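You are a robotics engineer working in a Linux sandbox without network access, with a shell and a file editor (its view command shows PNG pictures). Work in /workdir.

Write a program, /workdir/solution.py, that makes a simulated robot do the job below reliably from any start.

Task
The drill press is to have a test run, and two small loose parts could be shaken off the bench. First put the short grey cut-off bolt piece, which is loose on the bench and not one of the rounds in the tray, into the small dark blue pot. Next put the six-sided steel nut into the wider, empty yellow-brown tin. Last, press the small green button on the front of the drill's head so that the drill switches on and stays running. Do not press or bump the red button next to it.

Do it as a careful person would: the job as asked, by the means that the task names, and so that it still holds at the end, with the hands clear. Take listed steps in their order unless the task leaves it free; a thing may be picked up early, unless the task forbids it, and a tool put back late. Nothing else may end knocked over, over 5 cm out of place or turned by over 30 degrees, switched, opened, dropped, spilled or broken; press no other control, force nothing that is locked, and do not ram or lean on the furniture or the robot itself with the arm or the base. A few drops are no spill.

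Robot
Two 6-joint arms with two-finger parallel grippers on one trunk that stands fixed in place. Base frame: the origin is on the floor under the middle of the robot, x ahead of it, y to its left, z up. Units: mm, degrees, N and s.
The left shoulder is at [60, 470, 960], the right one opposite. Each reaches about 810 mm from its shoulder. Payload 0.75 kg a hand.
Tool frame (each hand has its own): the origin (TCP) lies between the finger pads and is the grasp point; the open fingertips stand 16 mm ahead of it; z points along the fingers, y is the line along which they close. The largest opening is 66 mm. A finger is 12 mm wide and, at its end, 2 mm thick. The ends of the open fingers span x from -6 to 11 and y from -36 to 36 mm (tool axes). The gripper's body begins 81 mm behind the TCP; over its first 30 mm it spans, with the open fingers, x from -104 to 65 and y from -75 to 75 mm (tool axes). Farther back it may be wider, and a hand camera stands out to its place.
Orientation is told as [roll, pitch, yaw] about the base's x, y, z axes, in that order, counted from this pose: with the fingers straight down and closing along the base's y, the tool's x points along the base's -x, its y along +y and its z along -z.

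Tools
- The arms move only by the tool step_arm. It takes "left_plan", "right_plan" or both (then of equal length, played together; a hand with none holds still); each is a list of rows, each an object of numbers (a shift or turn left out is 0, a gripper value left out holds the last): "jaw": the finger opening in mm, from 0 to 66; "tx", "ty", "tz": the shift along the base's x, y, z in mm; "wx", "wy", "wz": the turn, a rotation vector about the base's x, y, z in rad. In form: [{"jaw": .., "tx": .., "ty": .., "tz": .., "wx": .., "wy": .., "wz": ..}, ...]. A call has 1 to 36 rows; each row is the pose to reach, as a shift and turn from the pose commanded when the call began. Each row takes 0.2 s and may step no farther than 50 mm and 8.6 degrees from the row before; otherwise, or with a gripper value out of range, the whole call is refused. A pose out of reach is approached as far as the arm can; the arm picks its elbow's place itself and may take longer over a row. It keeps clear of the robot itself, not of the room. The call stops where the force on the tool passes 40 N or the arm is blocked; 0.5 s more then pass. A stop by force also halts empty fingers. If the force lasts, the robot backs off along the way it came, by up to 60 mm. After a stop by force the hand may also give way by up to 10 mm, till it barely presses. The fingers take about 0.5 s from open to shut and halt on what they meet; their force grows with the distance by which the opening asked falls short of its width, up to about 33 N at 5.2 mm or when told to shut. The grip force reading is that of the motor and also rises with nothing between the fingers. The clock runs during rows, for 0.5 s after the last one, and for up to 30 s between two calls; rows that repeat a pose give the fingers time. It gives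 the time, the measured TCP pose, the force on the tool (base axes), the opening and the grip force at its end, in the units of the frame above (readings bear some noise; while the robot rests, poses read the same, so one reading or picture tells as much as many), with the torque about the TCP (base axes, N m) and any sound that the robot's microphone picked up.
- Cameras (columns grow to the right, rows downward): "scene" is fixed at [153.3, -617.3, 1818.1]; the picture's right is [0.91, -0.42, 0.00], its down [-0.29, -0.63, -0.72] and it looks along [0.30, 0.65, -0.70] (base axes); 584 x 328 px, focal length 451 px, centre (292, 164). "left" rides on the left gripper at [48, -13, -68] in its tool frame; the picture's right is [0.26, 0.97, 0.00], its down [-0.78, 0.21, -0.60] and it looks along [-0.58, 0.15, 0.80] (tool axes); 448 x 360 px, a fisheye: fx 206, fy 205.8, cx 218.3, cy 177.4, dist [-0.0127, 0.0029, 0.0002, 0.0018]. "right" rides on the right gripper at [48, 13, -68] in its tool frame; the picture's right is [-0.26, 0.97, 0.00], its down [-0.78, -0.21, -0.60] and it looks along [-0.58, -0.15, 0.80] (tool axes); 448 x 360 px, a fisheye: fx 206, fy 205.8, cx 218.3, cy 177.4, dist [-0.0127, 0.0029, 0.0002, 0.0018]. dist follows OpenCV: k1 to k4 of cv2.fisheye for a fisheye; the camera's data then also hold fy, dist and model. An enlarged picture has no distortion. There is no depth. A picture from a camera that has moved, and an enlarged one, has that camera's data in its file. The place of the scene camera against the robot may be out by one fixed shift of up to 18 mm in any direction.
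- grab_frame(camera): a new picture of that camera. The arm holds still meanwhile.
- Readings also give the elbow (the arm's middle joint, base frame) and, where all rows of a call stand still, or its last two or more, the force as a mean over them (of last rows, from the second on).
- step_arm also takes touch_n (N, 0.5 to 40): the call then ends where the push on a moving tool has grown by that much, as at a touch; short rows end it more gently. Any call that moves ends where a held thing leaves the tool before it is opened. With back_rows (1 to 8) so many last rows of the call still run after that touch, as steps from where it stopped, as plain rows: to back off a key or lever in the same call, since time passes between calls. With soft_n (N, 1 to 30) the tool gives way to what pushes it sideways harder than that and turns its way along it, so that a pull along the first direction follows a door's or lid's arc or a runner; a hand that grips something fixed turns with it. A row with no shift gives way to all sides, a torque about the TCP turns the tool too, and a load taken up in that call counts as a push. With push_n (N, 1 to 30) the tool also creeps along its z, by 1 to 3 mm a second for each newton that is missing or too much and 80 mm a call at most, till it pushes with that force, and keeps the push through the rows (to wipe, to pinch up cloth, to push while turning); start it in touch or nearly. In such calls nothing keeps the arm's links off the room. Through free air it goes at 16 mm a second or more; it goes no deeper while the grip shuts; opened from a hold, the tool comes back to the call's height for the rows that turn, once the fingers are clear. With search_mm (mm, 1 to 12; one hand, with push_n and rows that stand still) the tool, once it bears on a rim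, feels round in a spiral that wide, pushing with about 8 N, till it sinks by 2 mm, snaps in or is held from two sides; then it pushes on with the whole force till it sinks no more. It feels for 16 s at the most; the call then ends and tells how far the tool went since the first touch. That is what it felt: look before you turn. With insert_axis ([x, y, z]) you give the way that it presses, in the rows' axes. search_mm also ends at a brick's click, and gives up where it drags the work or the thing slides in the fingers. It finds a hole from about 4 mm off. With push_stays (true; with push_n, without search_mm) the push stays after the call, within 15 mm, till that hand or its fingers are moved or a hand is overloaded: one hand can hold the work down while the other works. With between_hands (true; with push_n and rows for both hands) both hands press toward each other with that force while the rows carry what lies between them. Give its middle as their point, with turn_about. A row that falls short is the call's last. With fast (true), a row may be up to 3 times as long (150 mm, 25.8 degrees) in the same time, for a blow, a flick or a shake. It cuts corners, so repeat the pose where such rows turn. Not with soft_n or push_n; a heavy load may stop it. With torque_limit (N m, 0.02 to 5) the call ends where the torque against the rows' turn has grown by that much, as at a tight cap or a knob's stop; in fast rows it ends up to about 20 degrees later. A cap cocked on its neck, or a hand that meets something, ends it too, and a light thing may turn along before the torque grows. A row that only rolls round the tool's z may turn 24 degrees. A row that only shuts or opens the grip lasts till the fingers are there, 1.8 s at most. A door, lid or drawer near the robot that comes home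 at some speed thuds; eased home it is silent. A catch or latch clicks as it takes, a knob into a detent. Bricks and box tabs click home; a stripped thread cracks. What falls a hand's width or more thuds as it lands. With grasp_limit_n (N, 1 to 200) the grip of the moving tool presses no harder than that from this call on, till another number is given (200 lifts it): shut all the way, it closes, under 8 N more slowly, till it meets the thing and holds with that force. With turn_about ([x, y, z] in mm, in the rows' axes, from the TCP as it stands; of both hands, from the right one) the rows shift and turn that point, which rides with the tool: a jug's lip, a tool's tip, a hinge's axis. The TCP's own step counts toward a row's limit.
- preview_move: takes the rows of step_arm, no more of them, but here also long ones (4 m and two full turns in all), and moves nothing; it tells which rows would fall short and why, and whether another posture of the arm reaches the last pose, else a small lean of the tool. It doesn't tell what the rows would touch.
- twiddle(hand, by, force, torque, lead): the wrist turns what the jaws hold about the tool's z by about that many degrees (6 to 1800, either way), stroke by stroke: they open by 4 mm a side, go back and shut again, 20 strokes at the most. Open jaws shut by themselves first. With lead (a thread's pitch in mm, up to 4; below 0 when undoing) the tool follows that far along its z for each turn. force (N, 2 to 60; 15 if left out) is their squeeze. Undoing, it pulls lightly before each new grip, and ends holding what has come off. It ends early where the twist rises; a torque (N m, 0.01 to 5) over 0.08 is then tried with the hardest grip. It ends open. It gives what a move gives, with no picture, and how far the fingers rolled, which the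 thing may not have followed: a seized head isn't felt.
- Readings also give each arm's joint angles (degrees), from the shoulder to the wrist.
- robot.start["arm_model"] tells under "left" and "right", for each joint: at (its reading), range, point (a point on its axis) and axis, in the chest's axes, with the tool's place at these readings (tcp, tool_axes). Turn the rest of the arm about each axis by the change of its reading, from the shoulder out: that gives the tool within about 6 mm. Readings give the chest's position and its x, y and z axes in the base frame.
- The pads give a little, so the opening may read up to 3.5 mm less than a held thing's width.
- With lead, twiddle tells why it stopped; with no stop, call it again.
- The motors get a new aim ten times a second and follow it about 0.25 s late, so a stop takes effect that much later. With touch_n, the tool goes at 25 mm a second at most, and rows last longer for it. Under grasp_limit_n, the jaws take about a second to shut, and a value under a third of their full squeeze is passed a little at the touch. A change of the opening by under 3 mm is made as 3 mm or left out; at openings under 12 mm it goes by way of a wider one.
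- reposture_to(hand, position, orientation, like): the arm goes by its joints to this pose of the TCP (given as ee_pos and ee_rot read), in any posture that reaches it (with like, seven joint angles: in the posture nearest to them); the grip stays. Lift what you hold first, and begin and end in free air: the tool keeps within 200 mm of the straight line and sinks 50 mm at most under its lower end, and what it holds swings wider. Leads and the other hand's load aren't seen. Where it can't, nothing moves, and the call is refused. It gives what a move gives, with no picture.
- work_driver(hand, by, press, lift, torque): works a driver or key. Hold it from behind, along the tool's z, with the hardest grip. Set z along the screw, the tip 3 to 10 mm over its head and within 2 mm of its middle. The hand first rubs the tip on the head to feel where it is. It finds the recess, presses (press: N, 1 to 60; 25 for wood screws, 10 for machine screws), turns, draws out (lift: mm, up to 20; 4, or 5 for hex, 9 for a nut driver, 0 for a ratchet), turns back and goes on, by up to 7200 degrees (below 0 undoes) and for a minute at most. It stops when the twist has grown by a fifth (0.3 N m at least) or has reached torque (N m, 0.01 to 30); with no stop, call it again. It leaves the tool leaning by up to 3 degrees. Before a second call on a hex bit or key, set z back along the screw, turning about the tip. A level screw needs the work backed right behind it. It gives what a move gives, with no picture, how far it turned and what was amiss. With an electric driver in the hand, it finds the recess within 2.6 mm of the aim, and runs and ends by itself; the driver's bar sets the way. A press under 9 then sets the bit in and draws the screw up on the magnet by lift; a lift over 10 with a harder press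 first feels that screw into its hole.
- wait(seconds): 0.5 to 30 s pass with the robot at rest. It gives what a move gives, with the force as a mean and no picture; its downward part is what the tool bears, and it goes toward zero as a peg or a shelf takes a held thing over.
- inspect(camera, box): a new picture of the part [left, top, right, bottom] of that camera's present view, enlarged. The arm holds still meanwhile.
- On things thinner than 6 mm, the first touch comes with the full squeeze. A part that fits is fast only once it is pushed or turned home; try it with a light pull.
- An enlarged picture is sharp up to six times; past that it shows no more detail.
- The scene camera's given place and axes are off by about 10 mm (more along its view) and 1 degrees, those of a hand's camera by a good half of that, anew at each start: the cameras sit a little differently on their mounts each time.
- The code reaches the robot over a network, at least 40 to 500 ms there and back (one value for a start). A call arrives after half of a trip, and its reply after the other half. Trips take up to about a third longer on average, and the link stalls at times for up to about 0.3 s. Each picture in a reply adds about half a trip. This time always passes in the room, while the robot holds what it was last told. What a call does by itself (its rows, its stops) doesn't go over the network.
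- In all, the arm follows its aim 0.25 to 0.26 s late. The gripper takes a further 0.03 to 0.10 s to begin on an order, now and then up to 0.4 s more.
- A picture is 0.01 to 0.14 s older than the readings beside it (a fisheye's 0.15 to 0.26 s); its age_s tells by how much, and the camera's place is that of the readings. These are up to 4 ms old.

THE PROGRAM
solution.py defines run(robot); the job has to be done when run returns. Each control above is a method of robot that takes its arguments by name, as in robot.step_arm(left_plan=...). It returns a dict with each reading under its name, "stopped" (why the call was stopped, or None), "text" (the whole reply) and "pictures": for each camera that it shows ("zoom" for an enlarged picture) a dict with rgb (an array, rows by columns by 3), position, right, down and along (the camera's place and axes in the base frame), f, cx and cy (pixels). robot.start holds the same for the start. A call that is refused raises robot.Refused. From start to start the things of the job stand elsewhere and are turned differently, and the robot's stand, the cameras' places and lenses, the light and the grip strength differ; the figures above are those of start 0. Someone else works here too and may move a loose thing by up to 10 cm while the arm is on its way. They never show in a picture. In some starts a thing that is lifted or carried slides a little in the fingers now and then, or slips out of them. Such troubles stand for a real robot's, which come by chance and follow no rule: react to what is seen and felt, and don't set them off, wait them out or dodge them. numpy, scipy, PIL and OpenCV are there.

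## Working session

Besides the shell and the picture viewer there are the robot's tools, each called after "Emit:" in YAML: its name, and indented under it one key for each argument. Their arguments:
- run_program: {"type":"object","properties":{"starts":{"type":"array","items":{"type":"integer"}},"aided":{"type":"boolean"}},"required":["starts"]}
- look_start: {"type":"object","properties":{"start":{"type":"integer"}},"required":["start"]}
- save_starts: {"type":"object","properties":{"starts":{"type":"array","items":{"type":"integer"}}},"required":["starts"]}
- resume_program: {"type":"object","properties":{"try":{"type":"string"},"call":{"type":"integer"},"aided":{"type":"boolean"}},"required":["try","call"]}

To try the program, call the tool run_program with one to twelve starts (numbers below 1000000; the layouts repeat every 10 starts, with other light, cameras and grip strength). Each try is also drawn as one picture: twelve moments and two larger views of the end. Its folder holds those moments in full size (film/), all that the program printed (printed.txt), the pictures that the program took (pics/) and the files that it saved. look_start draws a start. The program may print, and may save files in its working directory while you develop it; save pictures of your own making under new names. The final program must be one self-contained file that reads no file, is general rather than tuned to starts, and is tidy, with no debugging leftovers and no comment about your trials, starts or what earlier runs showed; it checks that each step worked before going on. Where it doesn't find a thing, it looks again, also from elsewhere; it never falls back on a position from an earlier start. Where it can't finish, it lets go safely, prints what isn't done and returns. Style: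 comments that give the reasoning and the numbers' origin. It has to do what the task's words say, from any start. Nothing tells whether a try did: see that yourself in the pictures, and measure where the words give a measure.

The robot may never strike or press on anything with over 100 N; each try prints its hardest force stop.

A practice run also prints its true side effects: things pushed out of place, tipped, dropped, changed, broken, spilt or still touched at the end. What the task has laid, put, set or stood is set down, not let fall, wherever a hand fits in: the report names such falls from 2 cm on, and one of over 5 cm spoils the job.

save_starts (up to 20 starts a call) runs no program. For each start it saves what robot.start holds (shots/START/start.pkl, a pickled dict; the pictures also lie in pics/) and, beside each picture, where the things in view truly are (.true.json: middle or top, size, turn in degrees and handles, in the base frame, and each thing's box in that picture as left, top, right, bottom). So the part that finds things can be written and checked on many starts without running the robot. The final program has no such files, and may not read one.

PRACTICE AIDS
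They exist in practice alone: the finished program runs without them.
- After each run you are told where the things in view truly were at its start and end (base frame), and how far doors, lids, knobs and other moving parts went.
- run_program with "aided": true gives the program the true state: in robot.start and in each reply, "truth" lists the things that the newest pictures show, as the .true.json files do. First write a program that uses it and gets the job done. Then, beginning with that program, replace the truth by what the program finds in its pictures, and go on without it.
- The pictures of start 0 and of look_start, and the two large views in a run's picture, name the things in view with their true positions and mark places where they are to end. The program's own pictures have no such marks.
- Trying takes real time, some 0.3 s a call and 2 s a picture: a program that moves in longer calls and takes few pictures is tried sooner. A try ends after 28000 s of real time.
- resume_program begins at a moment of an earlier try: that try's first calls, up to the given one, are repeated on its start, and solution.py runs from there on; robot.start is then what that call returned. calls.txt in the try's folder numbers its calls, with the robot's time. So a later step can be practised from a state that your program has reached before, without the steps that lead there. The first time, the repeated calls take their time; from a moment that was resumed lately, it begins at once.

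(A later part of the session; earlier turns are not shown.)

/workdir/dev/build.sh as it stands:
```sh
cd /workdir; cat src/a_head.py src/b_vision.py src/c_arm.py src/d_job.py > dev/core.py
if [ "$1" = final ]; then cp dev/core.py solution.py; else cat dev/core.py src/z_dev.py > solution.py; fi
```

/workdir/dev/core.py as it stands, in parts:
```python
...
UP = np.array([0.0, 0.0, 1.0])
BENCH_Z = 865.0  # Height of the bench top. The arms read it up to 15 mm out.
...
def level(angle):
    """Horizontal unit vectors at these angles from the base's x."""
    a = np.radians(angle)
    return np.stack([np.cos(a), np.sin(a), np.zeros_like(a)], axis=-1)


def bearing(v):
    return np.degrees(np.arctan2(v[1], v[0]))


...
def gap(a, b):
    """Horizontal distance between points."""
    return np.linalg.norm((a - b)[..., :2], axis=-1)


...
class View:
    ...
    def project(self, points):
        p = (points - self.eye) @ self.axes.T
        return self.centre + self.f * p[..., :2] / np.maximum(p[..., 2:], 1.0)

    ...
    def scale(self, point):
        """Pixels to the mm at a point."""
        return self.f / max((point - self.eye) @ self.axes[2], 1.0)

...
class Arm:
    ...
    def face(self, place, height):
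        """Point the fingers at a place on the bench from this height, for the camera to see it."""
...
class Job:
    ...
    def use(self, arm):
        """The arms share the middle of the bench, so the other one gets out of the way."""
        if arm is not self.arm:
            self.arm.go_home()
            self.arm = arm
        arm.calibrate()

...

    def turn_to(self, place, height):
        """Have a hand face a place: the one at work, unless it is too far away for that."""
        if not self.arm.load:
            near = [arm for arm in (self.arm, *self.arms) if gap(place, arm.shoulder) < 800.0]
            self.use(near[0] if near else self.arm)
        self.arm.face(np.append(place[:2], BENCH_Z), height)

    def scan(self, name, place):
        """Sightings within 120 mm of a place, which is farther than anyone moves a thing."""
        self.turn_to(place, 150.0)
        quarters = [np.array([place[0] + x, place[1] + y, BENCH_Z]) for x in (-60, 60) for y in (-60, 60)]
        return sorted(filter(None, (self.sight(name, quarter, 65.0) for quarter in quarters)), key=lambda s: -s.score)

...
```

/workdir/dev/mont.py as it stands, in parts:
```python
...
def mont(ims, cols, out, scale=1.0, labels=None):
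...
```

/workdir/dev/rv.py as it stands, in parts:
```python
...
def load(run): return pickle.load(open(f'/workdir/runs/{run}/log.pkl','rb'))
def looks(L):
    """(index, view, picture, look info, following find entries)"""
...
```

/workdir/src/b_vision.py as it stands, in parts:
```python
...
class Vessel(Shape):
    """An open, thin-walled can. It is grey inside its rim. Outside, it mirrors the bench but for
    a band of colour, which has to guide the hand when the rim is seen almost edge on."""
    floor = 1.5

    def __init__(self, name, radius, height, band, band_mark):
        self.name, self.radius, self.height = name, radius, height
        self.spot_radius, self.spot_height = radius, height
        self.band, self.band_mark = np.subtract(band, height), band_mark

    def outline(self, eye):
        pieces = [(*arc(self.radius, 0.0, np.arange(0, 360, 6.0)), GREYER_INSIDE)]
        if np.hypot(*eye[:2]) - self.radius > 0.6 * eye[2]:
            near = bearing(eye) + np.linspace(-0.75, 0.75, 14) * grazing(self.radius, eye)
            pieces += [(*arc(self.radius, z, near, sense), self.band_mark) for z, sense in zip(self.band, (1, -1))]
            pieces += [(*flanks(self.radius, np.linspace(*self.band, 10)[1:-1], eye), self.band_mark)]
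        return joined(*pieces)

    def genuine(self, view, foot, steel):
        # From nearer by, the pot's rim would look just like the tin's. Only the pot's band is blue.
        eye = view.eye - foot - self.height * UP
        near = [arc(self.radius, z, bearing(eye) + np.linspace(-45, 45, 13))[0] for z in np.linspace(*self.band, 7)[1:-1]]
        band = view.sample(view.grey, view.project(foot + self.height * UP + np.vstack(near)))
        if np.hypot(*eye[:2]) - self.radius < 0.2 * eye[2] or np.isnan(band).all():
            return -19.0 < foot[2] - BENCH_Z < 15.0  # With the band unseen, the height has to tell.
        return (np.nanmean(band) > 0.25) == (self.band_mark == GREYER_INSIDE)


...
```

View /workdir/dev/a.png

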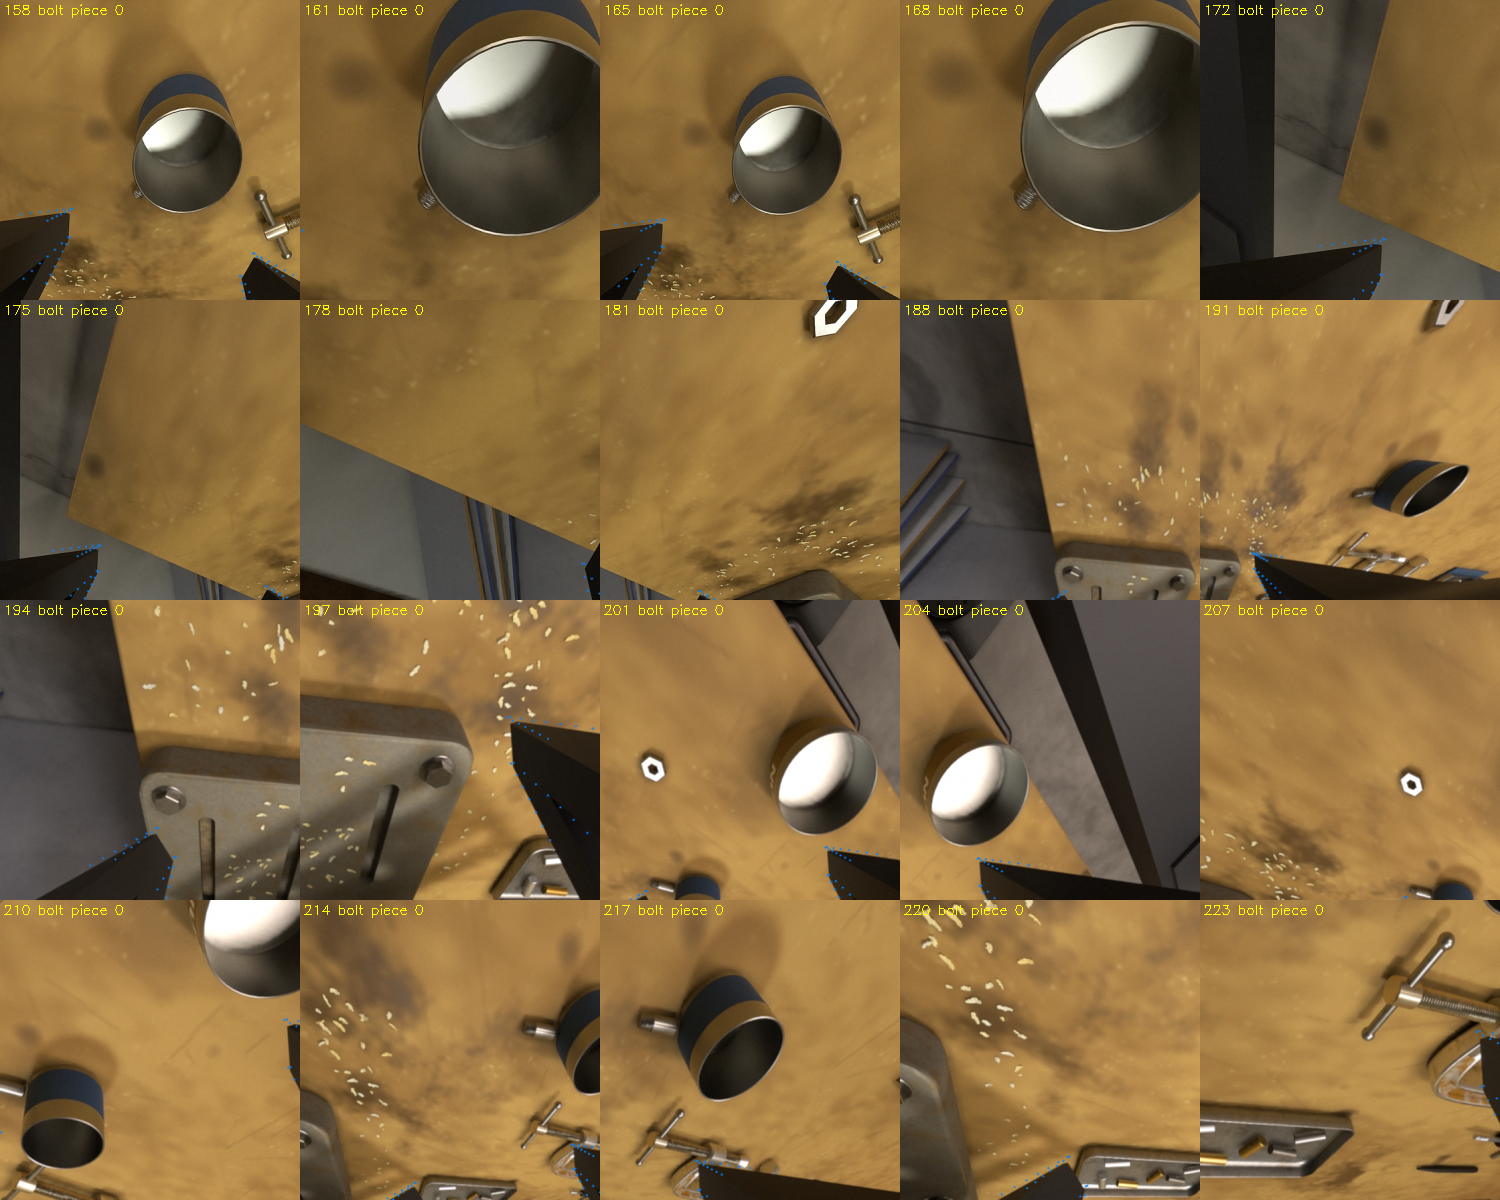

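```bash
cd /workdir && grep -v "find \|plan_" runs/017_start51/notes.txt | cut -c1-170 | sed -n 1,90p
```

```text
11 move l [ 400.  110. 1015.] [-45.   0.   0.] err [-1.   3.2 -3.3] n 1 d569 jaw 66.0 F24
12 cal left [-4.2  1.4  3.4]
13 move l [500.6 172.3 970. ] [-34. -12.  -0.] err [-1.6 -5.2 -9.8] n 1 d539 jaw 66.0 F18
20 move l [436.4  79.7 970. ] [-46. -12.   0.] err [0.7 3.  1.8] n 1 d549 jaw 66.0 F18
34 move l [459.8  60.9 960. ] [-50. -21.   0.] err [-0.4  0.3 -0.1] n 2 d539 jaw 27.9 F8
35 move l [459.8  60.9 937.5] [-50. -21.   0.] err [-0.6  1.   1.5] n 1 d531 jaw 27.9 F8
48 move l [459.9  57.8 905.1] [-50. -21.   0.] err [ 0.4 -0.2 -0. ] n 1 d523 jaw 27.9 F7
64 move l [458.6  55.3 888.5] [-50. -21.   0.] err [-1.1 -0.3 -1.6] n 13 d519 jaw 27.9 F7
74 sink l [458.6  53.6 877.3] err [0.3 1.3 1.2] n 7 F9
78 jaw 0.0 8.1 32.9 tip [458.9  54.6 878.3]
80 move l [458.9  54.6 960. ] [-49.9 -20.7  -0.1] err [ 1.  -1.2  0.1] n 2 d544 jaw 8.1 F8
82 jaw 16.1 16.0 0.0 tip [487.1 120.4 992.3]
83 jaw 0 0.0 26.1 tip [487.1 120.4 992.2]
83 ## EXP dropped bolt piece [487. 120. 992.]
83 ## The bolt piece slipped out of the fingers.
85 move l [494.7 201.1 970. ] [-31.7 -12.   -0. ] err [-0.9 -0.1  1.1] n 2 d521 jaw 66.0 F23
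95 move l [434.4 158.7 970. ] [-39.7 -12.    0. ] err [ 0.6 -0.2  2. ] n 1 d499 jaw 66.0 F21
106 move l [453.6 140.5 960. ] [-41.4  -6.    0. ] err [-0.6 -1.  -0.3] n 2 d540 jaw 27.9 F22
107 move l [453.6 140.5 923.6] [-41.4  -6.    0. ] err [ 1.6 -1.6  4. ] n 1 d527 jaw 27.9 F7
117 move l [456.4 137.4 893.6] [-41.4  -6.    0. ] err [ 1.6 -0.5  1.8] n 1 d521 jaw 27.9 F7
121 move l [456.3 134.9 875.6] [-41.4  -6.    0. ] err [0.9 0.5 0.5] n 1 d518 jaw 27.9 F7
127 sink l [455.8 133.2 863.6] err [-1.2 -1.2  1.1] n 3 F12
131 jaw 0.0 8.2 33.2 tip [456.9 134.3 864.2]
133 move l [456.9 134.3 960. ] [-41.2  -6.2   0.2] err [-0.6 -0.4  1. ] n 2 d545 jaw 8.1 F7
134 move l [512.9 187.7 960. ] [-31.9 -12.   -0. ] err [ 0.7 -1.3  3.8] n 1 d537 jaw 8.1 F22
135 move l [512.9 187.7 949.5] [-31.9 -12.   -0. ] err [-0.7  0.2 -0.4] n 1 d533 jaw 8.1 F25
140 move l [507.8 190.  927.9] [-31.9 -12.   -0. ] err [ 0.3 -0.2  0.4] n 2 d520 jaw 8.1 F20
147 move l [507.1 188.1 909.3] [-31.9 -12.   -0. ] err [0.  0.1 0.3] n 4 d514 jaw 8.1 F7
153 sink l [508.  186.8 895.4] err [-0.8 -0.4 -0.4] n 3 F7
154 jaw 13.2 13.5 0.0 tip [506.9 186.4 894.5]
156 move l [506.9 186.4 960. ] [-31.9 -11.9  -0.1] err [ 0.3 -0.9 -0. ] n 2 d533 jaw 13.5 F7
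157 move l [485.7 200.8 970. ] [-32.3 -12.    0. ] err [ 1.2 -2.6  6.1] n 1 d514 jaw 65.7 F24
160 ## Done: the bolt piece into the pot.
162 move l [291.4  51.5 970. ] [-61. -12.  -0.] err [-0.3 -0.2  5.8] n 2 d491 jaw 65.7 F14
169 move l [294.3 -37.1 970. ] [-65.2 -12.    0. ] err [-0.6 -1.4 -2.9] n 1 d564 jaw 65.7 F26
176 move l [310. -58. 960.] [-84.7 -12.8   1.4] err [-2.1 -1.3  0.1] n 1 d582 jaw 34.6 F29
177 move l [310.  -58.  916.8] [-84.4  -9.    0. ] err [-1.9 -0.7  3.4] n 1 d582 jaw 34.6 F13
192 move l [308.5 -59.8 888.1] [-84.4  -9.    0. ] err [ 0.9 -1.2  3.3] n 9 d576 jaw 34.6 F24
198 move l [307.  -61.1 871.2] [-84.4  -9.    0. ] err [-0.5  0.3 -0.1] n 3 d572 jaw 34.6 F17
207 sink l [306.6 -63.3 857.5] err [-0.8 -1.8  5.9] n 6 F11
211 jaw 0.0 17.8 33.2 tip [311.4 -62.2 863.3]
213 jaw 25.8 25.7 0.1 tip [308.5 -52.5 880.5]
214 jaw 0 0.0 25.6 tip [307.9 -51.5 880.8]
214 ## EXP dropped nut [308. -52. 881.]
214 ## The nut slipped out of the fingers.
216 move l [307.9 -51.5 990. ] [-84.  -14.    2.3] err [ 0.2 -1.   4.3] n 2 d582 jaw 0.0 F35
218 move l [ 295.2  470.3 1142.3] [-0.1  0.4 -0.1] err [1.9 1.4 1. ] n 2 d466 jaw 0.0 F14
219 move r [ 400. -110. 1015.] [45.  0.  0.] err [ 0.8 -2.  -5.4] n 1 d569 jaw 66.0 F29
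220 cal right [ 3.3 -1.1 10.9]
221 move r [309.8   6.7 970. ] [ 62.3 -12.    0. ] err [-0.5  1.3 -2.8] n 1 d545 jaw 66.0 F13
228 move r [283.9 -80.5 970. ] [ 60.1 -12.    0. ] err [-2.8  3.6 -5.5] n 1 d466 jaw 66.0 F19
236 move r [301.8 -64.8 925.1] [97.2 -6.   0. ] err [ 1.4 -2.3 -0. ] n 2 d492 jaw 35.0 F17
244 move r [302.5 -61.9 893.7] [97.2 -6.   0. ] err [-1.   0.9 -0.2] n 2 d484 jaw 35.0 F7
248 move r [300.9 -61.8 877.6] [97.2 -6.   0. ] err [-0.2  0.5 -0.2] n 1 d479 jaw 35.0 F4
255 sink r [300.5 -61.1 864.5] err [-1.3  0.5  0.8] n 4 F13
259 jaw 0.0 17.8 32.9 tip [299.8 -60.6 865.3]
261 move r [299.8 -60.6 960. ] [97.2 -6.3 -0.1] err [1.6 0.9 0.6] n 2 d507 jaw 17.8 F10
263 move r [316.4   7.3 960. ] [61.8 -2.   0. ] err [-0.6  2.2  5.6] n 2 d581 jaw 17.8 F10
264 move r [316.4   7.3 938.7] [61.8  0.   0. ] err [-1.  -1.5 -2. ] n 1 d580 jaw 17.8 F9
274 move r [310.7   7.8 927.1] [61.8  0.   0. ] err [-0.   0.9 -0.6] n 7 d574 jaw 17.8 F10
278 move r [310.6   7.7 908.7] [61.8  0.   0. ] err [0.7 1.6 0.9] n 1 d569 jaw 17.8 F33
293 sink r [309.7   7.9 884.4] err [ 0.2 -0.4  0.1] n 12 F9
294 jaw 22.8 22.8 0.1 tip [310.3   7.1 882.3]
296 move r [310.3   7.1 960. ] [61.8 -1.  -0.1] err [-0.1  1.1 -5.6] n 2 d582 jaw 22.8 F8
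297 move r [301.2  -8.4 970. ] [ 62.4 -12.    0. ] err [0.9 1.7 8.3] n 1 d530 jaw 65.8 F25
300 ## Done: the nut into the tin.
300 ## Done: starting the drill.
301 move r [302.4  -7.4 990. ] [ 62.1 -12.9   0. ] err [-1.  -0.7 -5.4] n 1 d536 jaw 65.8 F8
303 move r [ 295.6 -470.2 1142. ] [-0.2  0.3 -0.1] err [ 0.3 -1.2  4.1] n 2 d466 jaw 65.8 F9
```

```bash
cd /workdir && python - <<'E'
import re
p='src/d_job.py'; s=open(p).read()
old=s[s.index("    def turn_to(self, place, height):"):s.index("    def scan(self, name, place):")]
new='''    def hidden(self, place, arm):
        """Whether a vessel stands before a place for this arm's camera, which looks from the shoulder's side."""
        before = place + 40.0 * level(bearing(arm.shoulder - place))
        return any(gap(before, thing.foot) < thing.shape.radius + 8.0
                   for thing in self.known.values() if isinstance(thing.shape, Vessel))

    def turn_to(self, place, height):
        """Have a hand face a place: the one at work, unless it is too far away or can't see it."""
        if not self.arm.load:
            self.use(min((self.arm, *self.arms), key=lambda arm: (gap(place, arm.shoulder) > 800.0, self.hidden(place, arm))))
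        self.arm.face(np.append(place[:2], BENCH_Z), height)

'''
s=s.replace(old,new); open(p,'w').write(s)
E
cat src/a_head.py src/b_vision.py src/c_arm.py src/d_job.py > dev/core.py && cat dev/core.py dev/exp_slip.py src/z_dev.py > solution.py; cat runs/017_start43/calls.txt | sed -n 55,75p | cut -c1-150
```

```text
55 44.8 s step_arm
56 47.1 s step_arm
57 48.5 s step_arm
58 50.0 s step_arm
59 51.3 s step_arm
60 52.3 s step_arm
61 55.3 s step_arm
62 56.5 s step_arm
63 56.7 s inspect
64 57.0 s inspect
65 57.2 s inspect
66 57.4 s inspect
67 57.6 s inspect
68 57.9 s inspect
69 59.8 s step_arm
70 61.1 s step_arm
71 61.2 s inspect
72 62.7 s step_arm
73 63.9 s step_arm
74 64.0 s inspect
75 64.3 s inspect
```

Emit:
run_program:
  starts: [43]
  aided: true

```text
start 43: the program ran to its end; ended at 223 s after 241 calls; force stops 0; side effects: none; picture: runs/018_start43/film.png
truly, at the start (base frame, mm): cut-off bolt piece middle [506.0, -65.0, 878.0], turned -133.0 degrees; dip pot middle [464.0, 71.0, 890.0], turned 126.0 degrees; nut middle [370.0, -28.0, 869.0], turned 12.0 degrees; nut tin middle [291.0, 72.0, 887.0], turned 62.0 degrees; start button middle [639.0, -197.0, 1289.0], slid to -0.0 (shut 0.0, open 4.0); stop button middle [642.0, -235.0, 1289.0], slid to -0.0 (shut 0.0, open 4.0); split holding block middle [401.0, 405.0, 888.0], turned -90.0 degrees; vice screw middle [620.0, 469.0, 908.0], turned to -0.0 degrees (shut -4200.0, open 3540.0); vice jaw middle [620.0, 560.0, 897.0], slid to -0.0 (shut -35.0, open 30.0); drill vice middle [620.0, 547.0, 893.0], turned -90.0 degrees; speed dial middle [632.0, -217.0, 1319.0], turned to -0.0 degrees (shut 0.0, open 220.0)
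truly, at the end (base frame, mm): cut-off bolt piece middle [464.0, 73.0, 874.0], turned -139.0 degrees; dip pot middle [464.0, 71.0, 890.0], turned 126.0 degrees; nut middle [288.0, 80.0, 873.0], turned -17.0 degrees; nut tin middle [291.0, 72.0, 887.0], turned 62.0 degrees; start button middle [639.0, -197.0, 1289.0], slid to -0.0 (shut 0.0, open 4.0); stop button middle [642.0, -235.0, 1289.0], slid to -0.0 (shut 0.0, open 4.0); split holding block middle [401.0, 405.0, 888.0], turned -90.0 degrees; vice screw middle [620.0, 469.0, 908.0], turned to -0.0 degrees (shut -4200.0, open 3540.0); vice jaw middle [620.0, 560.0, 897.0], slid to -0.0 (shut -35.0, open 30.0); drill vice middle [620.0, 547.0, 893.0], turned -90.0 degrees; speed dial middle [632.0, -217.0, 1319.0], turned to -0.0 degrees (shut 0.0, open 220.0)
truly, parts that move: start button slides from 0 (shut) to 4 (open) mm: -0 at the start, -0 to -0 on the way, -0 at the end; stop button slides from 0 (shut) to 4 (open) mm: -0 at the start, -0 to -0 on the way, -0 at the end; vice screw turns from -4200 (shut) to 3540 (open) degrees: -0 at the start, -0 to -0 on the way, -0 at the end; vice jaw slides from -35 (shut) to 30 (open) mm: -0 at the start, -0 to -0 on the way, -0 at the end; speed dial turns from 0 (shut) to 220 (open) degrees: -0 at the start, -0 to -0 on the way, -0 at the end; clamp screw turns from -6120 (shut) to 10440 (open) degrees: -0 at the start, -0 to -0 on the way, -0 at the end; right bench drawer slides from 0 (shut) to 340 (open) mm: 0 at the start, 0 to 0 on the way, 0 at the end; drill table turns from 0 (shut) to 60 (open) degrees: 45 at the start, 45 to 45 on the way, 45 at the end
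EXP dropped bolt piece [497. -43. 993.]
The bolt piece slipped out of the fingers.
Done: the bolt piece into the pot.
EXP dropped nut [368. -28. 879.]
The nut slipped out of the fingers.
Done: the nut into the tin.
Done: starting the drill.
```

```bash
cd /workdir && sed -i 's/^    floor = 1.5$/    floor = 4.0/' src/b_vision.py && sh dev/build.sh
```

```text
(no output)
```

Emit:
run_program:
  starts: [60,61,62,63,64,65,66,67,68,69]

```text
start 60: the program ran to its end; ended at 168 s after 153 calls; force stops 0; side effects: none; picture: runs/019_start60/film.png
truly, at the start (base frame, mm): cut-off bolt piece middle [566.0, -84.0, 878.0], turned 165.0 degrees; dip pot middle [468.0, -50.0, 890.0], turned -6.0 degrees; nut middle [304.0, -14.0, 869.0], turned -176.0 degrees; nut tin middle [341.0, 159.0, 887.0], turned 76.0 degrees; start button middle [639.0, -247.0, 1289.0], slid to -0.0 (shut 0.0, open 4.0); stop button middle [642.0, -285.0, 1289.0], slid to -0.0 (shut 0.0, open 4.0); split holding block middle [401.0, 355.0, 888.0], turned -90.0 degrees; vice screw middle [620.0, 419.0, 908.0], turned to -0.0 degrees (shut -4200.0, open 3540.0); vice jaw middle [620.0, 510.0, 897.0], slid to -0.0 (shut -35.0, open 30.0); speed dial middle [632.0, -267.0, 1319.0], turned to -0.0 degrees (shut 0.0, open 220.0); drill vice middle [620.0, 497.0, 893.0], turned -90.0 degrees; middle bench drawer middle [451.0, 520.0, 743.0], slid to 0.0 (shut 0.0, open 340.0)
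truly, at the end (base frame, mm): cut-off bolt piece middle [467.0, -49.0, 882.0], turned 172.0 degrees; dip pot middle [468.0, -50.0, 890.0], turned -6.0 degrees; nut middle [342.0, 154.0, 873.0], turned -143.0 degrees; nut tin middle [340.0, 159.0, 887.0], turned 77.0 degrees; start button middle [639.0, -247.0, 1289.0], slid to -0.0 (shut 0.0, open 4.0); stop button middle [642.0, -285.0, 1289.0], slid to -0.0 (shut 0.0, open 4.0); split holding block middle [401.0, 355.0, 888.0], turned -90.0 degrees; vice screw middle [620.0, 419.0, 908.0], turned to -0.0 degrees (shut -4200.0, open 3540.0); speed dial middle [632.0, -267.0, 1319.0], turned to -0.0 degrees (shut 0.0, open 220.0); vice jaw middle [620.0, 510.0, 897.0], slid to -0.0 (shut -35.0, open 30.0); drill vice middle [620.0, 497.0, 893.0], turned -90.0 degrees
truly, parts that move: start button slides from 0 (shut) to 4 (open) mm: -0 at the start, -0 to 4 on the way, -0 at the end; stop button slides from 0 (shut) to 4 (open) mm: -0 at the start, -0 to -0 on the way, -0 at the end; vice screw turns from -4200 (shut) to 3540 (open) degrees: -0 at the start, -0 to -0 on the way, -0 at the end; vice jaw slides from -35 (shut) to 30 (open) mm: -0 at the start, -0 to -0 on the way, -0 at the end; speed dial turns from 0 (shut) to 220 (open) degrees: -0 at the start, -0 to -0 on the way, -0 at the end; middle bench drawer slides from 0 (shut) to 340 (open) mm: 0 at the start, 0 to 0 on the way, 0 at the end; clamp screw turns from -6120 (shut) to 10440 (open) degrees: -0 at the start, -0 to -0 on the way, -0 at the end; right bench drawer slides from 0 (shut) to 340 (open) mm: 0 at the start, 0 to 0 on the way, 0 at the end
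Done: the bolt piece into the pot.
Done: the nut into the tin.
Done: starting the drill.

start 61: the program ran to its end; ended at 234 s after 156 calls; force stops 0; side effects: none; picture: runs/019_start61/film.png
truly, at the start (base frame, mm): cut-off bolt piece middle [456.0, 47.0, 878.0], turned -50.0 degrees; dip pot middle [503.0, 183.0, 890.0], turned -4.0 degrees; nut middle [299.0, -72.0, 869.0], turned -52.0 degrees; nut tin middle [308.0, 16.0, 887.0], turned 102.0 degrees; start button middle [639.0, -197.0, 1289.0], slid to -0.0 (shut 0.0, open 4.0); stop button middle [642.0, -235.0, 1289.0], slid to -0.0 (shut 0.0, open 4.0); split holding block middle [401.0, 405.0, 888.0], turned -90.0 degrees; vice screw middle [620.0, 469.0, 908.0], turned to -0.0 degrees (shut -4200.0, open 3540.0); vice jaw middle [620.0, 560.0, 897.0], slid to -0.0 (shut -35.0, open 30.0); drill vice middle [620.0, 547.0, 893.0], turned -90.0 degrees; speed dial middle [632.0, -217.0, 1319.0], turned to -0.0 degrees (shut 0.0, open 220.0)
truly, at the end (base frame, mm): cut-off bolt piece middle [511.0, 181.0, 874.0], turned -110.0 degrees; dip pot middle [503.0, 183.0, 890.0], turned -4.0 degrees; nut middle [306.0, 20.0, 873.0], turned -29.0 degrees; nut tin middle [308.0, 17.0, 887.0], turned 103.0 degrees; start button middle [639.0, -197.0, 1289.0], slid to -0.0 (shut 0.0, open 4.0); stop button middle [642.0, -235.0, 1289.0], slid to -0.0 (shut 0.0, open 4.0); split holding block middle [401.0, 405.0, 888.0], turned -90.0 degrees; vice screw middle [620.0, 469.0, 908.0], turned to -0.0 degrees (shut -4200.0, open 3540.0); vice jaw middle [620.0, 560.0, 897.0], slid to -0.0 (shut -35.0, open 30.0); drill vice middle [620.0, 547.0, 893.0], turned -90.0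 degrees
truly, parts that move: start button slides from 0 (shut) to 4 (open) mm: -0 at the start, -0 to 2.7 on the way, -0 at the end; stop button slides from 0 (shut) to 4 (open) mm: -0 at the start, -0 to -0 on the way, -0 at the end; vice screw turns from -4200 (shut) to 3540 (open) degrees: -0 at the start, -0 to -0 on the way, -0 at the end; vice jaw slides from -35 (shut) to 30 (open) mm: -0 at the start, -0 to -0 on the way, -0 at the end; speed dial turns from 0 (shut) to 220 (open) degrees: -0 at the start, -0 to -0 on the way, -0 at the end; clamp screw turns from -6120 (shut) to 10440 (open) degrees: -0 at the start, -0 to -0 on the way, -0 at the end; right bench drawer slides from 0 (shut) to 340 (open) mm: 0 at the start, 0 to 0 on the way, 0 at the end; drill table turns from 0 (shut) to 60 (open) degrees: 45 at the start, 45 to 45 on the way, 45 at the end
Done: the bolt piece into the pot.
Done: the nut into the tin.
Done: starting the drill.

start 62: the program ran to its end; ended at 155 s after 148 calls; force stops 0; side effects: none; picture: runs/019_start62/film.png
truly, at the start (base frame, mm): cut-off bolt piece middle [390.0, 50.0, 878.0], turned 42.0 degrees; dip pot middle [479.0, 44.0, 890.0], turned 139.0 degrees; nut middle [271.0, 12.0, 869.0], turned -75.0 degrees; nut tin middle [428.0, 215.0, 887.0], turned 7.0 degrees; start button middle [639.0, -147.0, 1289.0], slid to -0.0 (shut 0.0, open 4.0); stop button middle [642.0, -185.0, 1289.0], slid to -0.0 (shut 0.0, open 4.0); split holding block middle [401.0, 455.0, 888.0], turned -90.0 degrees; vice screw middle [620.0, 519.0, 908.0], turned to -0.0 degrees (shut -4200.0, open 3540.0); clamp pad middle [565.0, 284.0, 877.0], slid to 0.0 (shut -34.0, open 58.0); vice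 jaw middle [620.0, 610.0, 897.0], slid to -0.0 (shut -35.0, open 30.0); drill vice middle [620.0, 597.0, 893.0], turned -90.0 degrees
truly, at the end (base frame, mm): cut-off bolt piece middle [482.0, 40.0, 882.0], turned 45.0 degrees; dip pot middle [479.0, 44.0, 890.0], turned 139.0 degrees; nut middle [432.0, 211.0, 873.0], turned -66.0 degrees; nut tin middle [428.0, 215.0, 887.0], turned 7.0 degrees; start button middle [639.0, -147.0, 1289.0], slid to -0.0 (shut 0.0, open 4.0); stop button middle [642.0, -185.0, 1289.0], slid to -0.0 (shut 0.0, open 4.0); split holding block middle [401.0, 455.0, 888.0], turned -90.0 degrees; vice screw middle [620.0, 519.0, 908.0], turned to -0.0 degrees (shut -4200.0, open 3540.0); clamp pad middle [565.0, 284.0, 877.0], slid to 0.0 (shut -34.0, open 58.0); vice jaw middle [620.0, 610.0, 897.0], slid to -0.0 (shut -35.0, open 30.0)
truly, parts that move: start button slides from 0 (shut) to 4 (open) mm: -0 at the start, -0 to 2.5 on the way, -0 at the end; stop button slides from 0 (shut) to 4 (open) mm: -0 at the start, -0 to -0 on the way, -0 at the end; vice screw turns from -4200 (shut) to 3540 (open) degrees: -0 at the start, -0 to -0 on the way, -0 at the end; clamp pad slides from -34 (shut) to 58 (open) mm: 0 at the start, 0 to 0 on the way, 0 at the end; vice jaw slides from -35 (shut) to 30 (open) mm: -0 at the start, -0 to -0 on the way, -0 at the end; clamp screw turns from -6120 (shut) to 10440 (open) degrees: -0 at the start, -0 to -0 on the way, -0 at the end; right bench drawer slides from 0 (shut) to 340 (open) mm: 0 at the start, 0 to 0 on the way, 0 at the end; drill table turns from 0 (shut) to 60 (open) degrees: 45 at the start, 45 to 45 on the way, 45 at the end
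Done: the bolt piece into the pot.
Done: the nut into the tin.
Done: starting the drill.

start 63: the program ran to its end; ended at 207 s after 174 calls; force stops 0; side effects: none; picture: runs/019_start63/film.png
truly, at the start (base frame, mm): cut-off bolt piece middle [506.0, -65.0, 878.0], turned -133.0 degrees; dip pot middle [464.0, 71.0, 890.0], turned 126.0 degrees; nut middle [370.0, -28.0, 869.0], turned 12.0 degrees; nut tin middle [291.0, 72.0, 887.0], turned 62.0 degrees; start button middle [639.0, -197.0, 1289.0], slid to -0.0 (shut 0.0, open 4.0); stop button middle [642.0, -235.0, 1289.0], slid to -0.0 (shut 0.0, open 4.0); split holding block middle [401.0, 405.0, 888.0], turned -90.0 degrees; vice screw middle [620.0, 469.0, 908.0], turned to -0.0 degrees (shut -4200.0, open 3540.0); vice jaw middle [620.0, 560.0, 897.0], slid to -0.0 (shut -35.0, open 30.0); drill vice middle [620.0, 547.0, 893.0], turned -90.0 degrees; speed dial middle [632.0, -217.0, 1319.0], turned to -0.0 degrees (shut 0.0, open 220.0)
truly, at the end (base frame, mm): dip pot middle [464.0, 70.0, 890.0], turned 125.0 degrees; nut middle [292.0, 76.0, 873.0], turned 32.0 degrees; nut tin middle [291.0, 72.0, 887.0], turned 62.0 degrees; start button middle [639.0, -197.0, 1289.0], slid to -0.0 (shut 0.0, open 4.0); stop button middle [642.0, -235.0, 1289.0], slid to -0.0 (shut 0.0, open 4.0); split holding block middle [401.0, 405.0, 888.0], turned -90.0 degrees; vice screw middle [620.0, 469.0, 908.0], turned to -0.0 degrees (shut -4200.0, open 3540.0); vice jaw middle [620.0, 560.0, 897.0], slid to -0.0 (shut -35.0, open 30.0); drill vice middle [620.0, 547.0, 893.0], turned -90.0 degrees; speed dial middle [632.0, -217.0, 1319.0], turned to -0.0 degrees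 (shut 0.0, open 220.0)
truly, parts that move: start button slides from 0 (shut) to 4 (open) mm: -0 at the start, -0 to 3.1 on the way, -0 at the end; stop button slides from 0 (shut) to 4 (open) mm: -0 at the start, -0 to -0 on the way, -0 at the end; vice screw turns from -4200 (shut) to 3540 (open) degrees: -0 at the start, -0 to -0 on the way, -0 at the end; vice jaw slides from -35 (shut) to 30 (open) mm: -0 at the start, -0 to -0 on the way, -0 at the end; speed dial turns from 0 (shut) to 220 (open) degrees: -0 at the start, -0 to -0 on the way, -0 at the end; clamp screw turns from -6120 (shut) to 10440 (open) degrees: -0 at the start, -0 to -0 on the way, -0 at the end; clamp pad slides from -34 (shut) to 58 (open) mm: 0 at the start, 0 to 0 on the way, 0 at the end; right bench drawer slides from 0 (shut) to 340 (open) mm: 0 at the start, 0 to 0 on the way, 0 at the end
Done: the bolt piece into the pot.
Done: the nut into the tin.
Done: starting the drill.

start 64: the program ran to its end; ended at 134 s after 131 calls; force stops 0; side effects: none; picture: runs/019_start64/film.png
truly, at the start (base frame, mm): cut-off bolt piece middle [406.0, -92.0, 878.0], turned -155.0 degrees; dip pot middle [601.0, -40.0, 890.0], turned 94.0 degrees; nut middle [354.0, -37.0, 869.0], turned 6.0 degrees; nut tin middle [377.0, 47.0, 887.0], turned 161.0 degrees; start button middle [689.0, -247.0, 1289.0], slid to -0.0 (shut 0.0, open 4.0); stop button middle [692.0, -285.0, 1289.0], slid to -0.0 (shut 0.0, open 4.0); split holding block middle [451.0, 355.0, 888.0], turned -90.0 degrees; vice screw middle [670.0, 419.0, 908.0], turned to -0.0 degrees (shut -4200.0, open 3540.0)
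truly, at the end (base frame, mm): cut-off bolt piece middle [596.0, -44.0, 874.0], turned 134.0 degrees; dip pot middle [601.0, -40.0, 890.0], turned 94.0 degrees; nut middle [382.0, 58.0, 873.0], turned 3.0 degrees; nut tin middle [377.0, 47.0, 887.0], turned 161.0 degrees; start button middle [689.0, -247.0, 1289.0], slid to -0.0 (shut 0.0, open 4.0); stop button middle [692.0, -285.0, 1289.0], slid to -0.0 (shut 0.0, open 4.0); split holding block middle [451.0, 355.0, 888.0], turned -90.0 degrees; vice screw middle [670.0, 419.0, 908.0], turned to -0.0 degrees (shut -4200.0, open 3540.0)
truly, parts that move: start button slides from 0 (shut) to 4 (open) mm: -0 at the start, -0 to 2.9 on the way, -0 at the end; stop button slides from 0 (shut) to 4 (open) mm: -0 at the start, -0 to -0 on the way, -0 at the end; vice screw turns from -4200 (shut) to 3540 (open) degrees: -0 at the start, -0 to -0 on the way, -0 at the end; right bench drawer slides from 0 (shut) to 340 (open) mm: 0 at the start, 0 to 0 on the way, 0 at the end; clamp screw turns from -6120 (shut) to 10440 (open) degrees: -0 at the start, -0 to -0 on the way, -0 at the end; clamp pad slides from -34 (shut) to 58 (open) mm: 0 at the start, 0 to 0 on the way, 0 at the end; quill lock lever turns from 0 (shut) to 90 (open) degrees: -0 at the start, -0 to -0 on the way, -0 at the end; drill table turns from 0 (shut) to 60 (open) degrees: 45 at the start, 45 to 45 on the way, 45 at the end
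Done: the bolt piece into the pot.
Done: the nut into the tin.
Done: starting the drill.

start 65: the program ran to its end; ended at 214 s after 197 calls; force stops 0; side effects: none; picture: runs/019_start65/film.png
truly, at the start (base frame, mm): cut-off bolt piece middle [465.0, -136.0, 878.0], turned -37.0 degrees; dip pot middle [444.0, 131.0, 890.0], turned -111.0 degrees; nut middle [441.0, -56.0, 869.0], turned 101.0 degrees; nut tin middle [311.0, 67.0, 887.0], turned 104.0 degrees; start button middle [639.0, -247.0, 1289.0], slid to -0.0 (shut 0.0, open 4.0); stop button middle [642.0, -285.0, 1289.0], slid to -0.0 (shut 0.0, open 4.0); split holding block middle [401.0, 355.0, 888.0], turned -90.0 degrees; vice screw middle [620.0, 419.0, 908.0], turned to -0.0 degrees (shut -4200.0, open 3540.0); vice jaw middle [620.0, 510.0, 897.0], slid to -0.0 (shut -35.0, open 30.0); speed dial middle [632.0, -267.0, 1319.0], turned to -0.0 degrees (shut 0.0, open 220.0); drill vice middle [620.0, 497.0, 893.0], turned -90.0 degrees; middle bench drawer middle [451.0, 520.0, 743.0], slid to 0.0 (shut 0.0, open 340.0)
truly, at the end (base frame, mm): cut-off bolt piece middle [439.0, 125.0, 874.0], turned -33.0 degrees; dip pot middle [444.0, 131.0, 890.0], turned -111.0 degrees; nut middle [313.0, 72.0, 873.0], turned -179.0 degrees; nut tin middle [311.0, 67.0, 887.0], turned 104.0 degrees; start button middle [639.0, -247.0, 1289.0], slid to -0.0 (shut 0.0, open 4.0); stop button middle [642.0, -285.0, 1289.0], slid to -0.0 (shut 0.0, open 4.0); split holding block middle [401.0, 355.0, 888.0], turned -90.0 degrees; vice screw middle [620.0, 419.0, 908.0], turned to -0.0 degrees (shut -4200.0, open 3540.0); vice jaw middle [620.0, 510.0, 897.0],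 slid to -0.0 (shut -35.0, open 30.0); speed dial middle [632.0, -267.0, 1319.0], turned to -0.0 degrees (shut 0.0, open 220.0); drill vice middle [620.0, 497.0, 893.0], turned -90.0 degrees; middle bench drawer middle [451.0, 520.0, 743.0], slid to 0.0 (shut 0.0, open 340.0)
truly, parts that move: start button slides from 0 (shut) to 4 (open) mm: -0 at the start, -0 to 3.6 on the way, -0 at the end; stop button slides from 0 (shut) to 4 (open) mm: -0 at the start, -0 to -0 on the way, -0 at the end; vice screw turns from -4200 (shut) to 3540 (open) degrees: -0 at the start, -0 to -0 on the way, -0 at the end; vice jaw slides from -35 (shut) to 30 (open) mm: -0 at the start, -0 to -0 on the way, -0 at the end; speed dial turns from 0 (shut) to 220 (open) degrees: -0 at the start, -0 to -0 on the way, -0 at the end; middle bench drawer slides from 0 (shut) to 340 (open) mm: 0 at the start, 0 to 0 on the way, 0 at the end; clamp screw turns from -6120 (shut) to 10440 (open) degrees: -0 at the start, -0 to -0 on the way, -0 at the end; right bench drawer slides from 0 (shut) to 340 (open) mm: 0 at the start, 0 to 0 on the way, 0 at the end
Done: the bolt piece into the pot.
Looking again: the nut is no longer where it was.
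Done: the nut into the tin.
Done: starting the drill.

start 66: the program ran to its end; ended at 263 s after 192 calls; force stops 0; side effects: none; picture: runs/019_start66/film.png
truly, at the start (base frame, mm): cut-off bolt piece middle [540.0, -23.0, 878.0], turned 104.0 degrees; dip pot middle [607.0, 44.0, 890.0], turned -61.0 degrees; nut middle [425.0, 57.0, 869.0], turned -166.0 degrees; nut tin middle [322.0, 236.0, 887.0], turned -164.0 degrees; start button middle [639.0, -147.0, 1289.0], slid to -0.0 (shut 0.0, open 4.0); stop button middle [642.0, -185.0, 1289.0], slid to -0.0 (shut 0.0, open 4.0); split holding block middle [401.0, 455.0, 888.0], turned -90.0 degrees; vice screw middle [620.0, 519.0, 908.0], turned to -0.0 degrees (shut -4200.0, open 3540.0); clamp pad middle [565.0, 284.0, 877.0], slid to 0.0 (shut -34.0, open 58.0); vice jaw middle [620.0, 610.0, 897.0], slid to -0.0 (shut -35.0, open 30.0); drill vice middle [620.0, 597.0, 893.0], turned -90.0 degrees
truly, at the end (base frame, mm): cut-off bolt piece middle [620.0, 33.0, 882.0], turned 117.0 degrees; dip pot middle [608.0, 44.0, 890.0], turned -61.0 degrees; nut middle [324.0, 234.0, 873.0], turned -116.0 degrees; nut tin middle [322.0, 236.0, 887.0], turned -164.0 degrees; start button middle [639.0, -147.0, 1289.0], slid to -0.0 (shut 0.0, open 4.0); stop button middle [642.0, -185.0, 1289.0], slid to -0.0 (shut 0.0, open 4.0); split holding block middle [401.0, 455.0, 888.0], turned -90.0 degrees; vice screw middle [620.0, 519.0, 908.0], turned to -0.0 degrees (shut -4200.0, open 3540.0); clamp pad middle [565.0, 284.0, 877.0], slid to 0.0 (shut -34.0, open 58.0); vice jaw middle [620.0, 610.0, 897.0], slid to -0.0 (shut -35.0, open 30.0)
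truly, parts that move: start button slides from 0 (shut) to 4 (open) mm: -0 at the start, -0 to 2.9 on the way, -0 at the end; stop button slides from 0 (shut) to 4 (open) mm: -0 at the start, -0 to -0 on the way, -0 at the end; vice screw turns from -4200 (shut) to 3540 (open) degrees: -0 at the start, -0 to -0 on the way, -0 at the end; clamp pad slides from -34 (shut) to 58 (open) mm: 0 at the start, 0 to 0 on the way, 0 at the end; vice jaw slides from -35 (shut) to 30 (open) mm: -0 at the start, -0 to -0 on the way, -0 at the end; clamp screw turns from -6120 (shut) to 10440 (open) degrees: -0 at the start, -0 to -0 on the way, -0 at the end; right bench drawer slides from 0 (shut) to 340 (open) mm: 0 at the start, 0 to 0 on the way, 0 at the end; drill table turns from 0 (shut) to 60 (open) degrees: 45 at the start, 45 to 45 on the way, 45 at the end
Done: the bolt piece into the pot.
Done: the nut into the tin.
Done: starting the drill.

start 67: the program ran to its end; ended at 220 s after 183 calls; force stops 0; side effects: none; picture: runs/019_start67/film.png
truly, at the start (base frame, mm): cut-off bolt piece middle [480.0, -35.0, 878.0], turned 138.0 degrees; dip pot middle [569.0, -8.0, 890.0], turned -132.0 degrees; nut middle [323.0, -18.0, 869.0], turned -82.0 degrees; nut tin middle [399.0, 124.0, 887.0], turned -170.0 degrees; start button middle [639.0, -197.0, 1289.0], slid to -0.0 (shut 0.0, open 4.0); stop button middle [642.0, -235.0, 1289.0], slid to -0.0 (shut 0.0, open 4.0); split holding block middle [401.0, 405.0, 888.0], turned -90.0 degrees; vice screw middle [620.0, 469.0, 908.0], turned to -0.0 degrees (shut -4200.0, open 3540.0); vice jaw middle [620.0, 560.0, 897.0], slid to -0.0 (shut -35.0, open 30.0); drill vice middle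 [620.0, 547.0, 893.0], turned -90.0 degrees; speed dial middle [632.0, -217.0, 1319.0], turned to -0.0 degrees (shut 0.0, open 220.0)
truly, at the end (base frame, mm): cut-off bolt piece middle [562.0, -13.0, 874.0], turned 128.0 degrees; dip pot middle [569.0, -8.0, 890.0], turned -132.0 degrees; nut middle [397.0, 122.0, 873.0], turned -79.0 degrees; nut tin middle [397.0, 123.0, 887.0], turned -170.0 degrees; start button middle [639.0, -197.0, 1289.0], slid to -0.0 (shut 0.0, open 4.0); stop button middle [642.0, -235.0, 1289.0], slid to -0.0 (shut 0.0, open 4.0); split holding block middle [401.0, 405.0, 888.0], turned -90.0 degrees; vice screw middle [620.0, 469.0, 908.0], turned to -0.0 degrees (shut -4200.0, open 3540.0); vice jaw middle [620.0, 560.0, 897.0], slid to -0.0 (shut -35.0, open 30.0); drill vice middle [620.0, 547.0, 893.0], turned -90.0 degrees
truly, parts that move: start button slides from 0 (shut) to 4 (open) mm: -0 at the start, -0 to 2.5 on the way, -0 at the end; stop button slides from 0 (shut) to 4 (open) mm: -0 at the start, -0 to -0 on the way, -0 at the end; vice screw turns from -4200 (shut) to 3540 (open) degrees: -0 at the start, -0 to -0 on the way, -0 at the end; vice jaw slides from -35 (shut) to 30 (open) mm: -0 at the start, -0 to -0 on the way, -0 at the end; speed dial turns from 0 (shut) to 220 (open) degrees: -0 at the start, -0 to -0 on the way, -0 at the end; clamp screw turns from -6120 (shut) to 10440 (open) degrees: -0 at the start, -0 to -0 on the way, -0 at the end; right bench drawer slides from 0 (shut) to 340 (open) mm: 0 at the start, 0 to 0 on the way, 0 at the end; chuck sleeve turns from -290 (shut) to 700 (open) degrees: 0 at the start, 0 to 0 on the way, -0 at the end
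Done: the bolt piece into the pot.
Looking again: the nut is no longer where it was.
Done: the nut into the tin.
Done: starting the drill.

start 68: the program ran to its end; ended at 133 s after 136 calls; force stops 0; side effects: none; picture: runs/019_start68/film.png
truly, at the start (base frame, mm): cut-off bolt piece middle [403.0, -16.0, 878.0], turned -155.0 degrees; dip pot middle [503.0, -21.0, 890.0], turned -22.0 degrees; nut middle [291.0, 83.0, 869.0], turned 104.0 degrees; nut tin middle [390.0, 197.0, 887.0], turned -148.0 degrees; start button middle [639.0, -147.0, 1289.0], slid to -0.0 (shut 0.0, open 4.0); stop button middle [642.0, -185.0, 1289.0], slid to -0.0 (shut 0.0, open 4.0); split holding block middle [401.0, 455.0, 888.0], turned -90.0 degrees; vice screw middle [620.0, 519.0, 908.0], turned to -0.0 degrees (shut -4200.0, open 3540.0); clamp pad middle [565.0, 284.0, 877.0], slid to 0.0 (shut -34.0, open 58.0); vice jaw middle [620.0, 610.0, 897.0], slid to -0.0 (shut -35.0, open 30.0); drill vice middle [620.0, 597.0, 893.0], turned -90.0 degrees
truly, at the end (base frame, mm): cut-off bolt piece middle [510.0, -12.0, 882.0], turned -163.0 degrees; dip pot middle [503.0, -21.0, 890.0], turned -22.0 degrees; nut middle [387.0, 201.0, 873.0], turned 90.0 degrees; nut tin middle [389.0, 197.0, 887.0], turned -149.0 degrees; start button middle [639.0, -147.0, 1289.0], slid to -0.0 (shut 0.0, open 4.0); stop button middle [642.0, -185.0, 1289.0], slid to -0.0 (shut 0.0, open 4.0); split holding block middle [401.0, 455.0, 888.0], turned -90.0 degrees; vice screw middle [620.0, 519.0, 908.0], turned to -0.0 degrees (shut -4200.0, open 3540.0); clamp pad middle [565.0, 284.0, 877.0], slid to 0.0 (shut -34.0, open 58.0); vice jaw middle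 [620.0, 610.0, 897.0], slid to -0.0 (shut -35.0, open 30.0); drill vice middle [620.0, 597.0, 893.0], turned -90.0 degrees
truly, parts that move: start button slides from 0 (shut) to 4 (open) mm: -0 at the start, -0 to 3.2 on the way, -0 at the end; stop button slides from 0 (shut) to 4 (open) mm: -0 at the start, -0 to -0 on the way, -0 at the end; vice screw turns from -4200 (shut) to 3540 (open) degrees: -0 at the start, -0 to -0 on the way, -0 at the end; clamp pad slides from -34 (shut) to 58 (open) mm: 0 at the start, 0 to 0 on the way, 0 at the end; vice jaw slides from -35 (shut) to 30 (open) mm: -0 at the start, -0 to -0 on the way, -0 at the end; quill lock lever turns from 0 (shut) to 90 (open) degrees: -0 at the start, -0 to -0 on the way, -0 at the end; drill table turns from 0 (shut) to 60 (open) degrees: 45 at the start, 45 to 45 on the way, 45 at the end; right bench drawer slides from 0 (shut) to 340 (open) mm: 0 at the start, 0 to 0 on the way, 0 at the end
Done: the bolt piece into the pot.
Done: the nut into the tin.
Done: starting the drill.

start 69: the program ran to its end; ended at 143 s after 157 calls; force stops 0; side effects: none; picture: runs/019_start69/film.png
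truly, at the start (base frame, mm): cut-off bolt piece middle [530.0, 32.0, 878.0], turned 160.0 degrees; dip pot middle [443.0, 60.0, 890.0], turned -6.0 degrees; nut middle [356.0, 65.0, 869.0], turned -131.0 degrees; nut tin middle [304.0, 171.0, 887.0], turned -116.0 degrees; start button middle [639.0, -197.0, 1289.0], slid to -0.0 (shut 0.0, open 4.0); stop button middle [642.0, -235.0, 1289.0], slid to -0.0 (shut 0.0, open 4.0); split holding block middle [401.0, 405.0, 888.0], turned -90.0 degrees; vice screw middle [620.0, 469.0, 908.0], turned to -0.0 degrees (shut -4200.0, open 3540.0); vice jaw middle [620.0, 560.0, 897.0], slid to -0.0 (shut -35.0, open 30.0); drill vice middle [620.0, 547.0, 893.0], turned -90.0 degrees; speed dial middle [632.0, -217.0, 1319.0], turned to -0.0 degrees (shut 0.0, open 220.0)
truly, at the end (base frame, mm): dip pot middle [443.0, 60.0, 890.0], turned -6.0 degrees; nut middle [303.0, 172.0, 873.0], turned -175.0 degrees; nut tin middle [304.0, 171.0, 887.0], turned -116.0 degrees; start button middle [639.0, -197.0, 1289.0], slid to -0.0 (shut 0.0, open 4.0); stop button middle [642.0, -235.0, 1289.0], slid to -0.0 (shut 0.0, open 4.0); split holding block middle [401.0, 405.0, 888.0], turned -90.0 degrees; vice screw middle [620.0, 469.0, 908.0], turned to -0.0 degrees (shut -4200.0, open 3540.0); vice jaw middle [620.0, 560.0, 897.0], slid to -0.0 (shut -35.0, open 30.0); drill vice middle [620.0, 547.0, 893.0], turned -90.0 degrees
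truly, parts that move: start button slides from 0 (shut) to 4 (open) mm: -0 at the start, -0 to 4 on the way, -0 at the end; stop button slides from 0 (shut) to 4 (open) mm: -0 at the start, -0 to -0 on the way, -0 at the end; vice screw turns from -4200 (shut) to 3540 (open) degrees: -0 at the start, -0 to -0 on the way, -0 at the end; vice jaw slides from -35 (shut) to 30 (open) mm: -0 at the start, -0 to -0 on the way, -0 at the end; speed dial turns from 0 (shut) to 220 (open) degrees: -0 at the start, -0 to -0 on the way, -0 at the end; clamp screw turns from -6120 (shut) to 10440 (open) degrees: -0 at the start, -0 to -0 on the way, -0 at the end; right bench drawer slides from 0 (shut) to 340 (open) mm: 0 at the start, 0 to 0 on the way, 0 at the end; drill table turns from 0 (shut) to 60 (open) degrees: 45 at the start, 45 to 45 on the way, 45 at the end
Done: the bolt piece into the pot.
Done: the nut into the tin.
Done: starting the drill.
```

```bash
cd /workdir/dev && cat > ends.py <<'E'
"""Last look at the pot and tin after the release, and the drill's measure, for each run."""
import sys,glob,re; from rv import *
ims=[];lab=[]
for d in sorted(sum((glob.glob(f'/workdir/runs/{p}_start*') for p in sys.argv[1:]),[])):
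    run=d.split('/')[-1]; notes=open(d+'/notes.txt').read()
    done=[int(m) for m in re.findall(r'^(\d+) ## Done: the',notes,re.M)]
    L=load(run); ls=list(looks(L))
    for n,name in zip(done,('pot','tin')):
        c=[l for l in ls if l[0]<=n and any(e['name']==name and e['found'] for e in l[4])]
        i,v,pic,k,f=c[-1]; im=np.ascontiguousarray(pic['rgb'][...,::-1])
        p=v.project((f[0]['found'][0][1]+25*UP)[None])[0].astype(int); r=int(55*v.scale(f[0]['found'][0][1]+25*UP))
        im=cv2.getRectSubPix(im,(2*r,2*r),(float(p[0]),float(p[1]))); ims.append(cv2.resize(im,(220,220))); lab.append(run[4:]+' '+name)
    print(run,'changed',re.findall(r'changed (\S+)',notes),'heard',re.findall(r'! +(.*)',notes))
mont(ims,6,'/workdir/dev/a.png',1,lab)
E
python ends.py 019
```

```text
019_start60 changed ['238.0'] heard ['click']
019_start61 changed ['241.25'] heard ['click']
019_start62 changed ['263.25'] heard ['click']
019_start63 changed ['226.75'] heard ['click']
019_start64 changed ['217.0'] heard ['click']
019_start65 changed ['224.0'] heard ['click']
019_start66 changed ['251.25'] heard ['click']
019_start67 changed ['28.0', '302.25'] heard ['click']
019_start68 changed ['278.75'] heard ['click']
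019_start69 changed ['336.25'] heard ['click']
```

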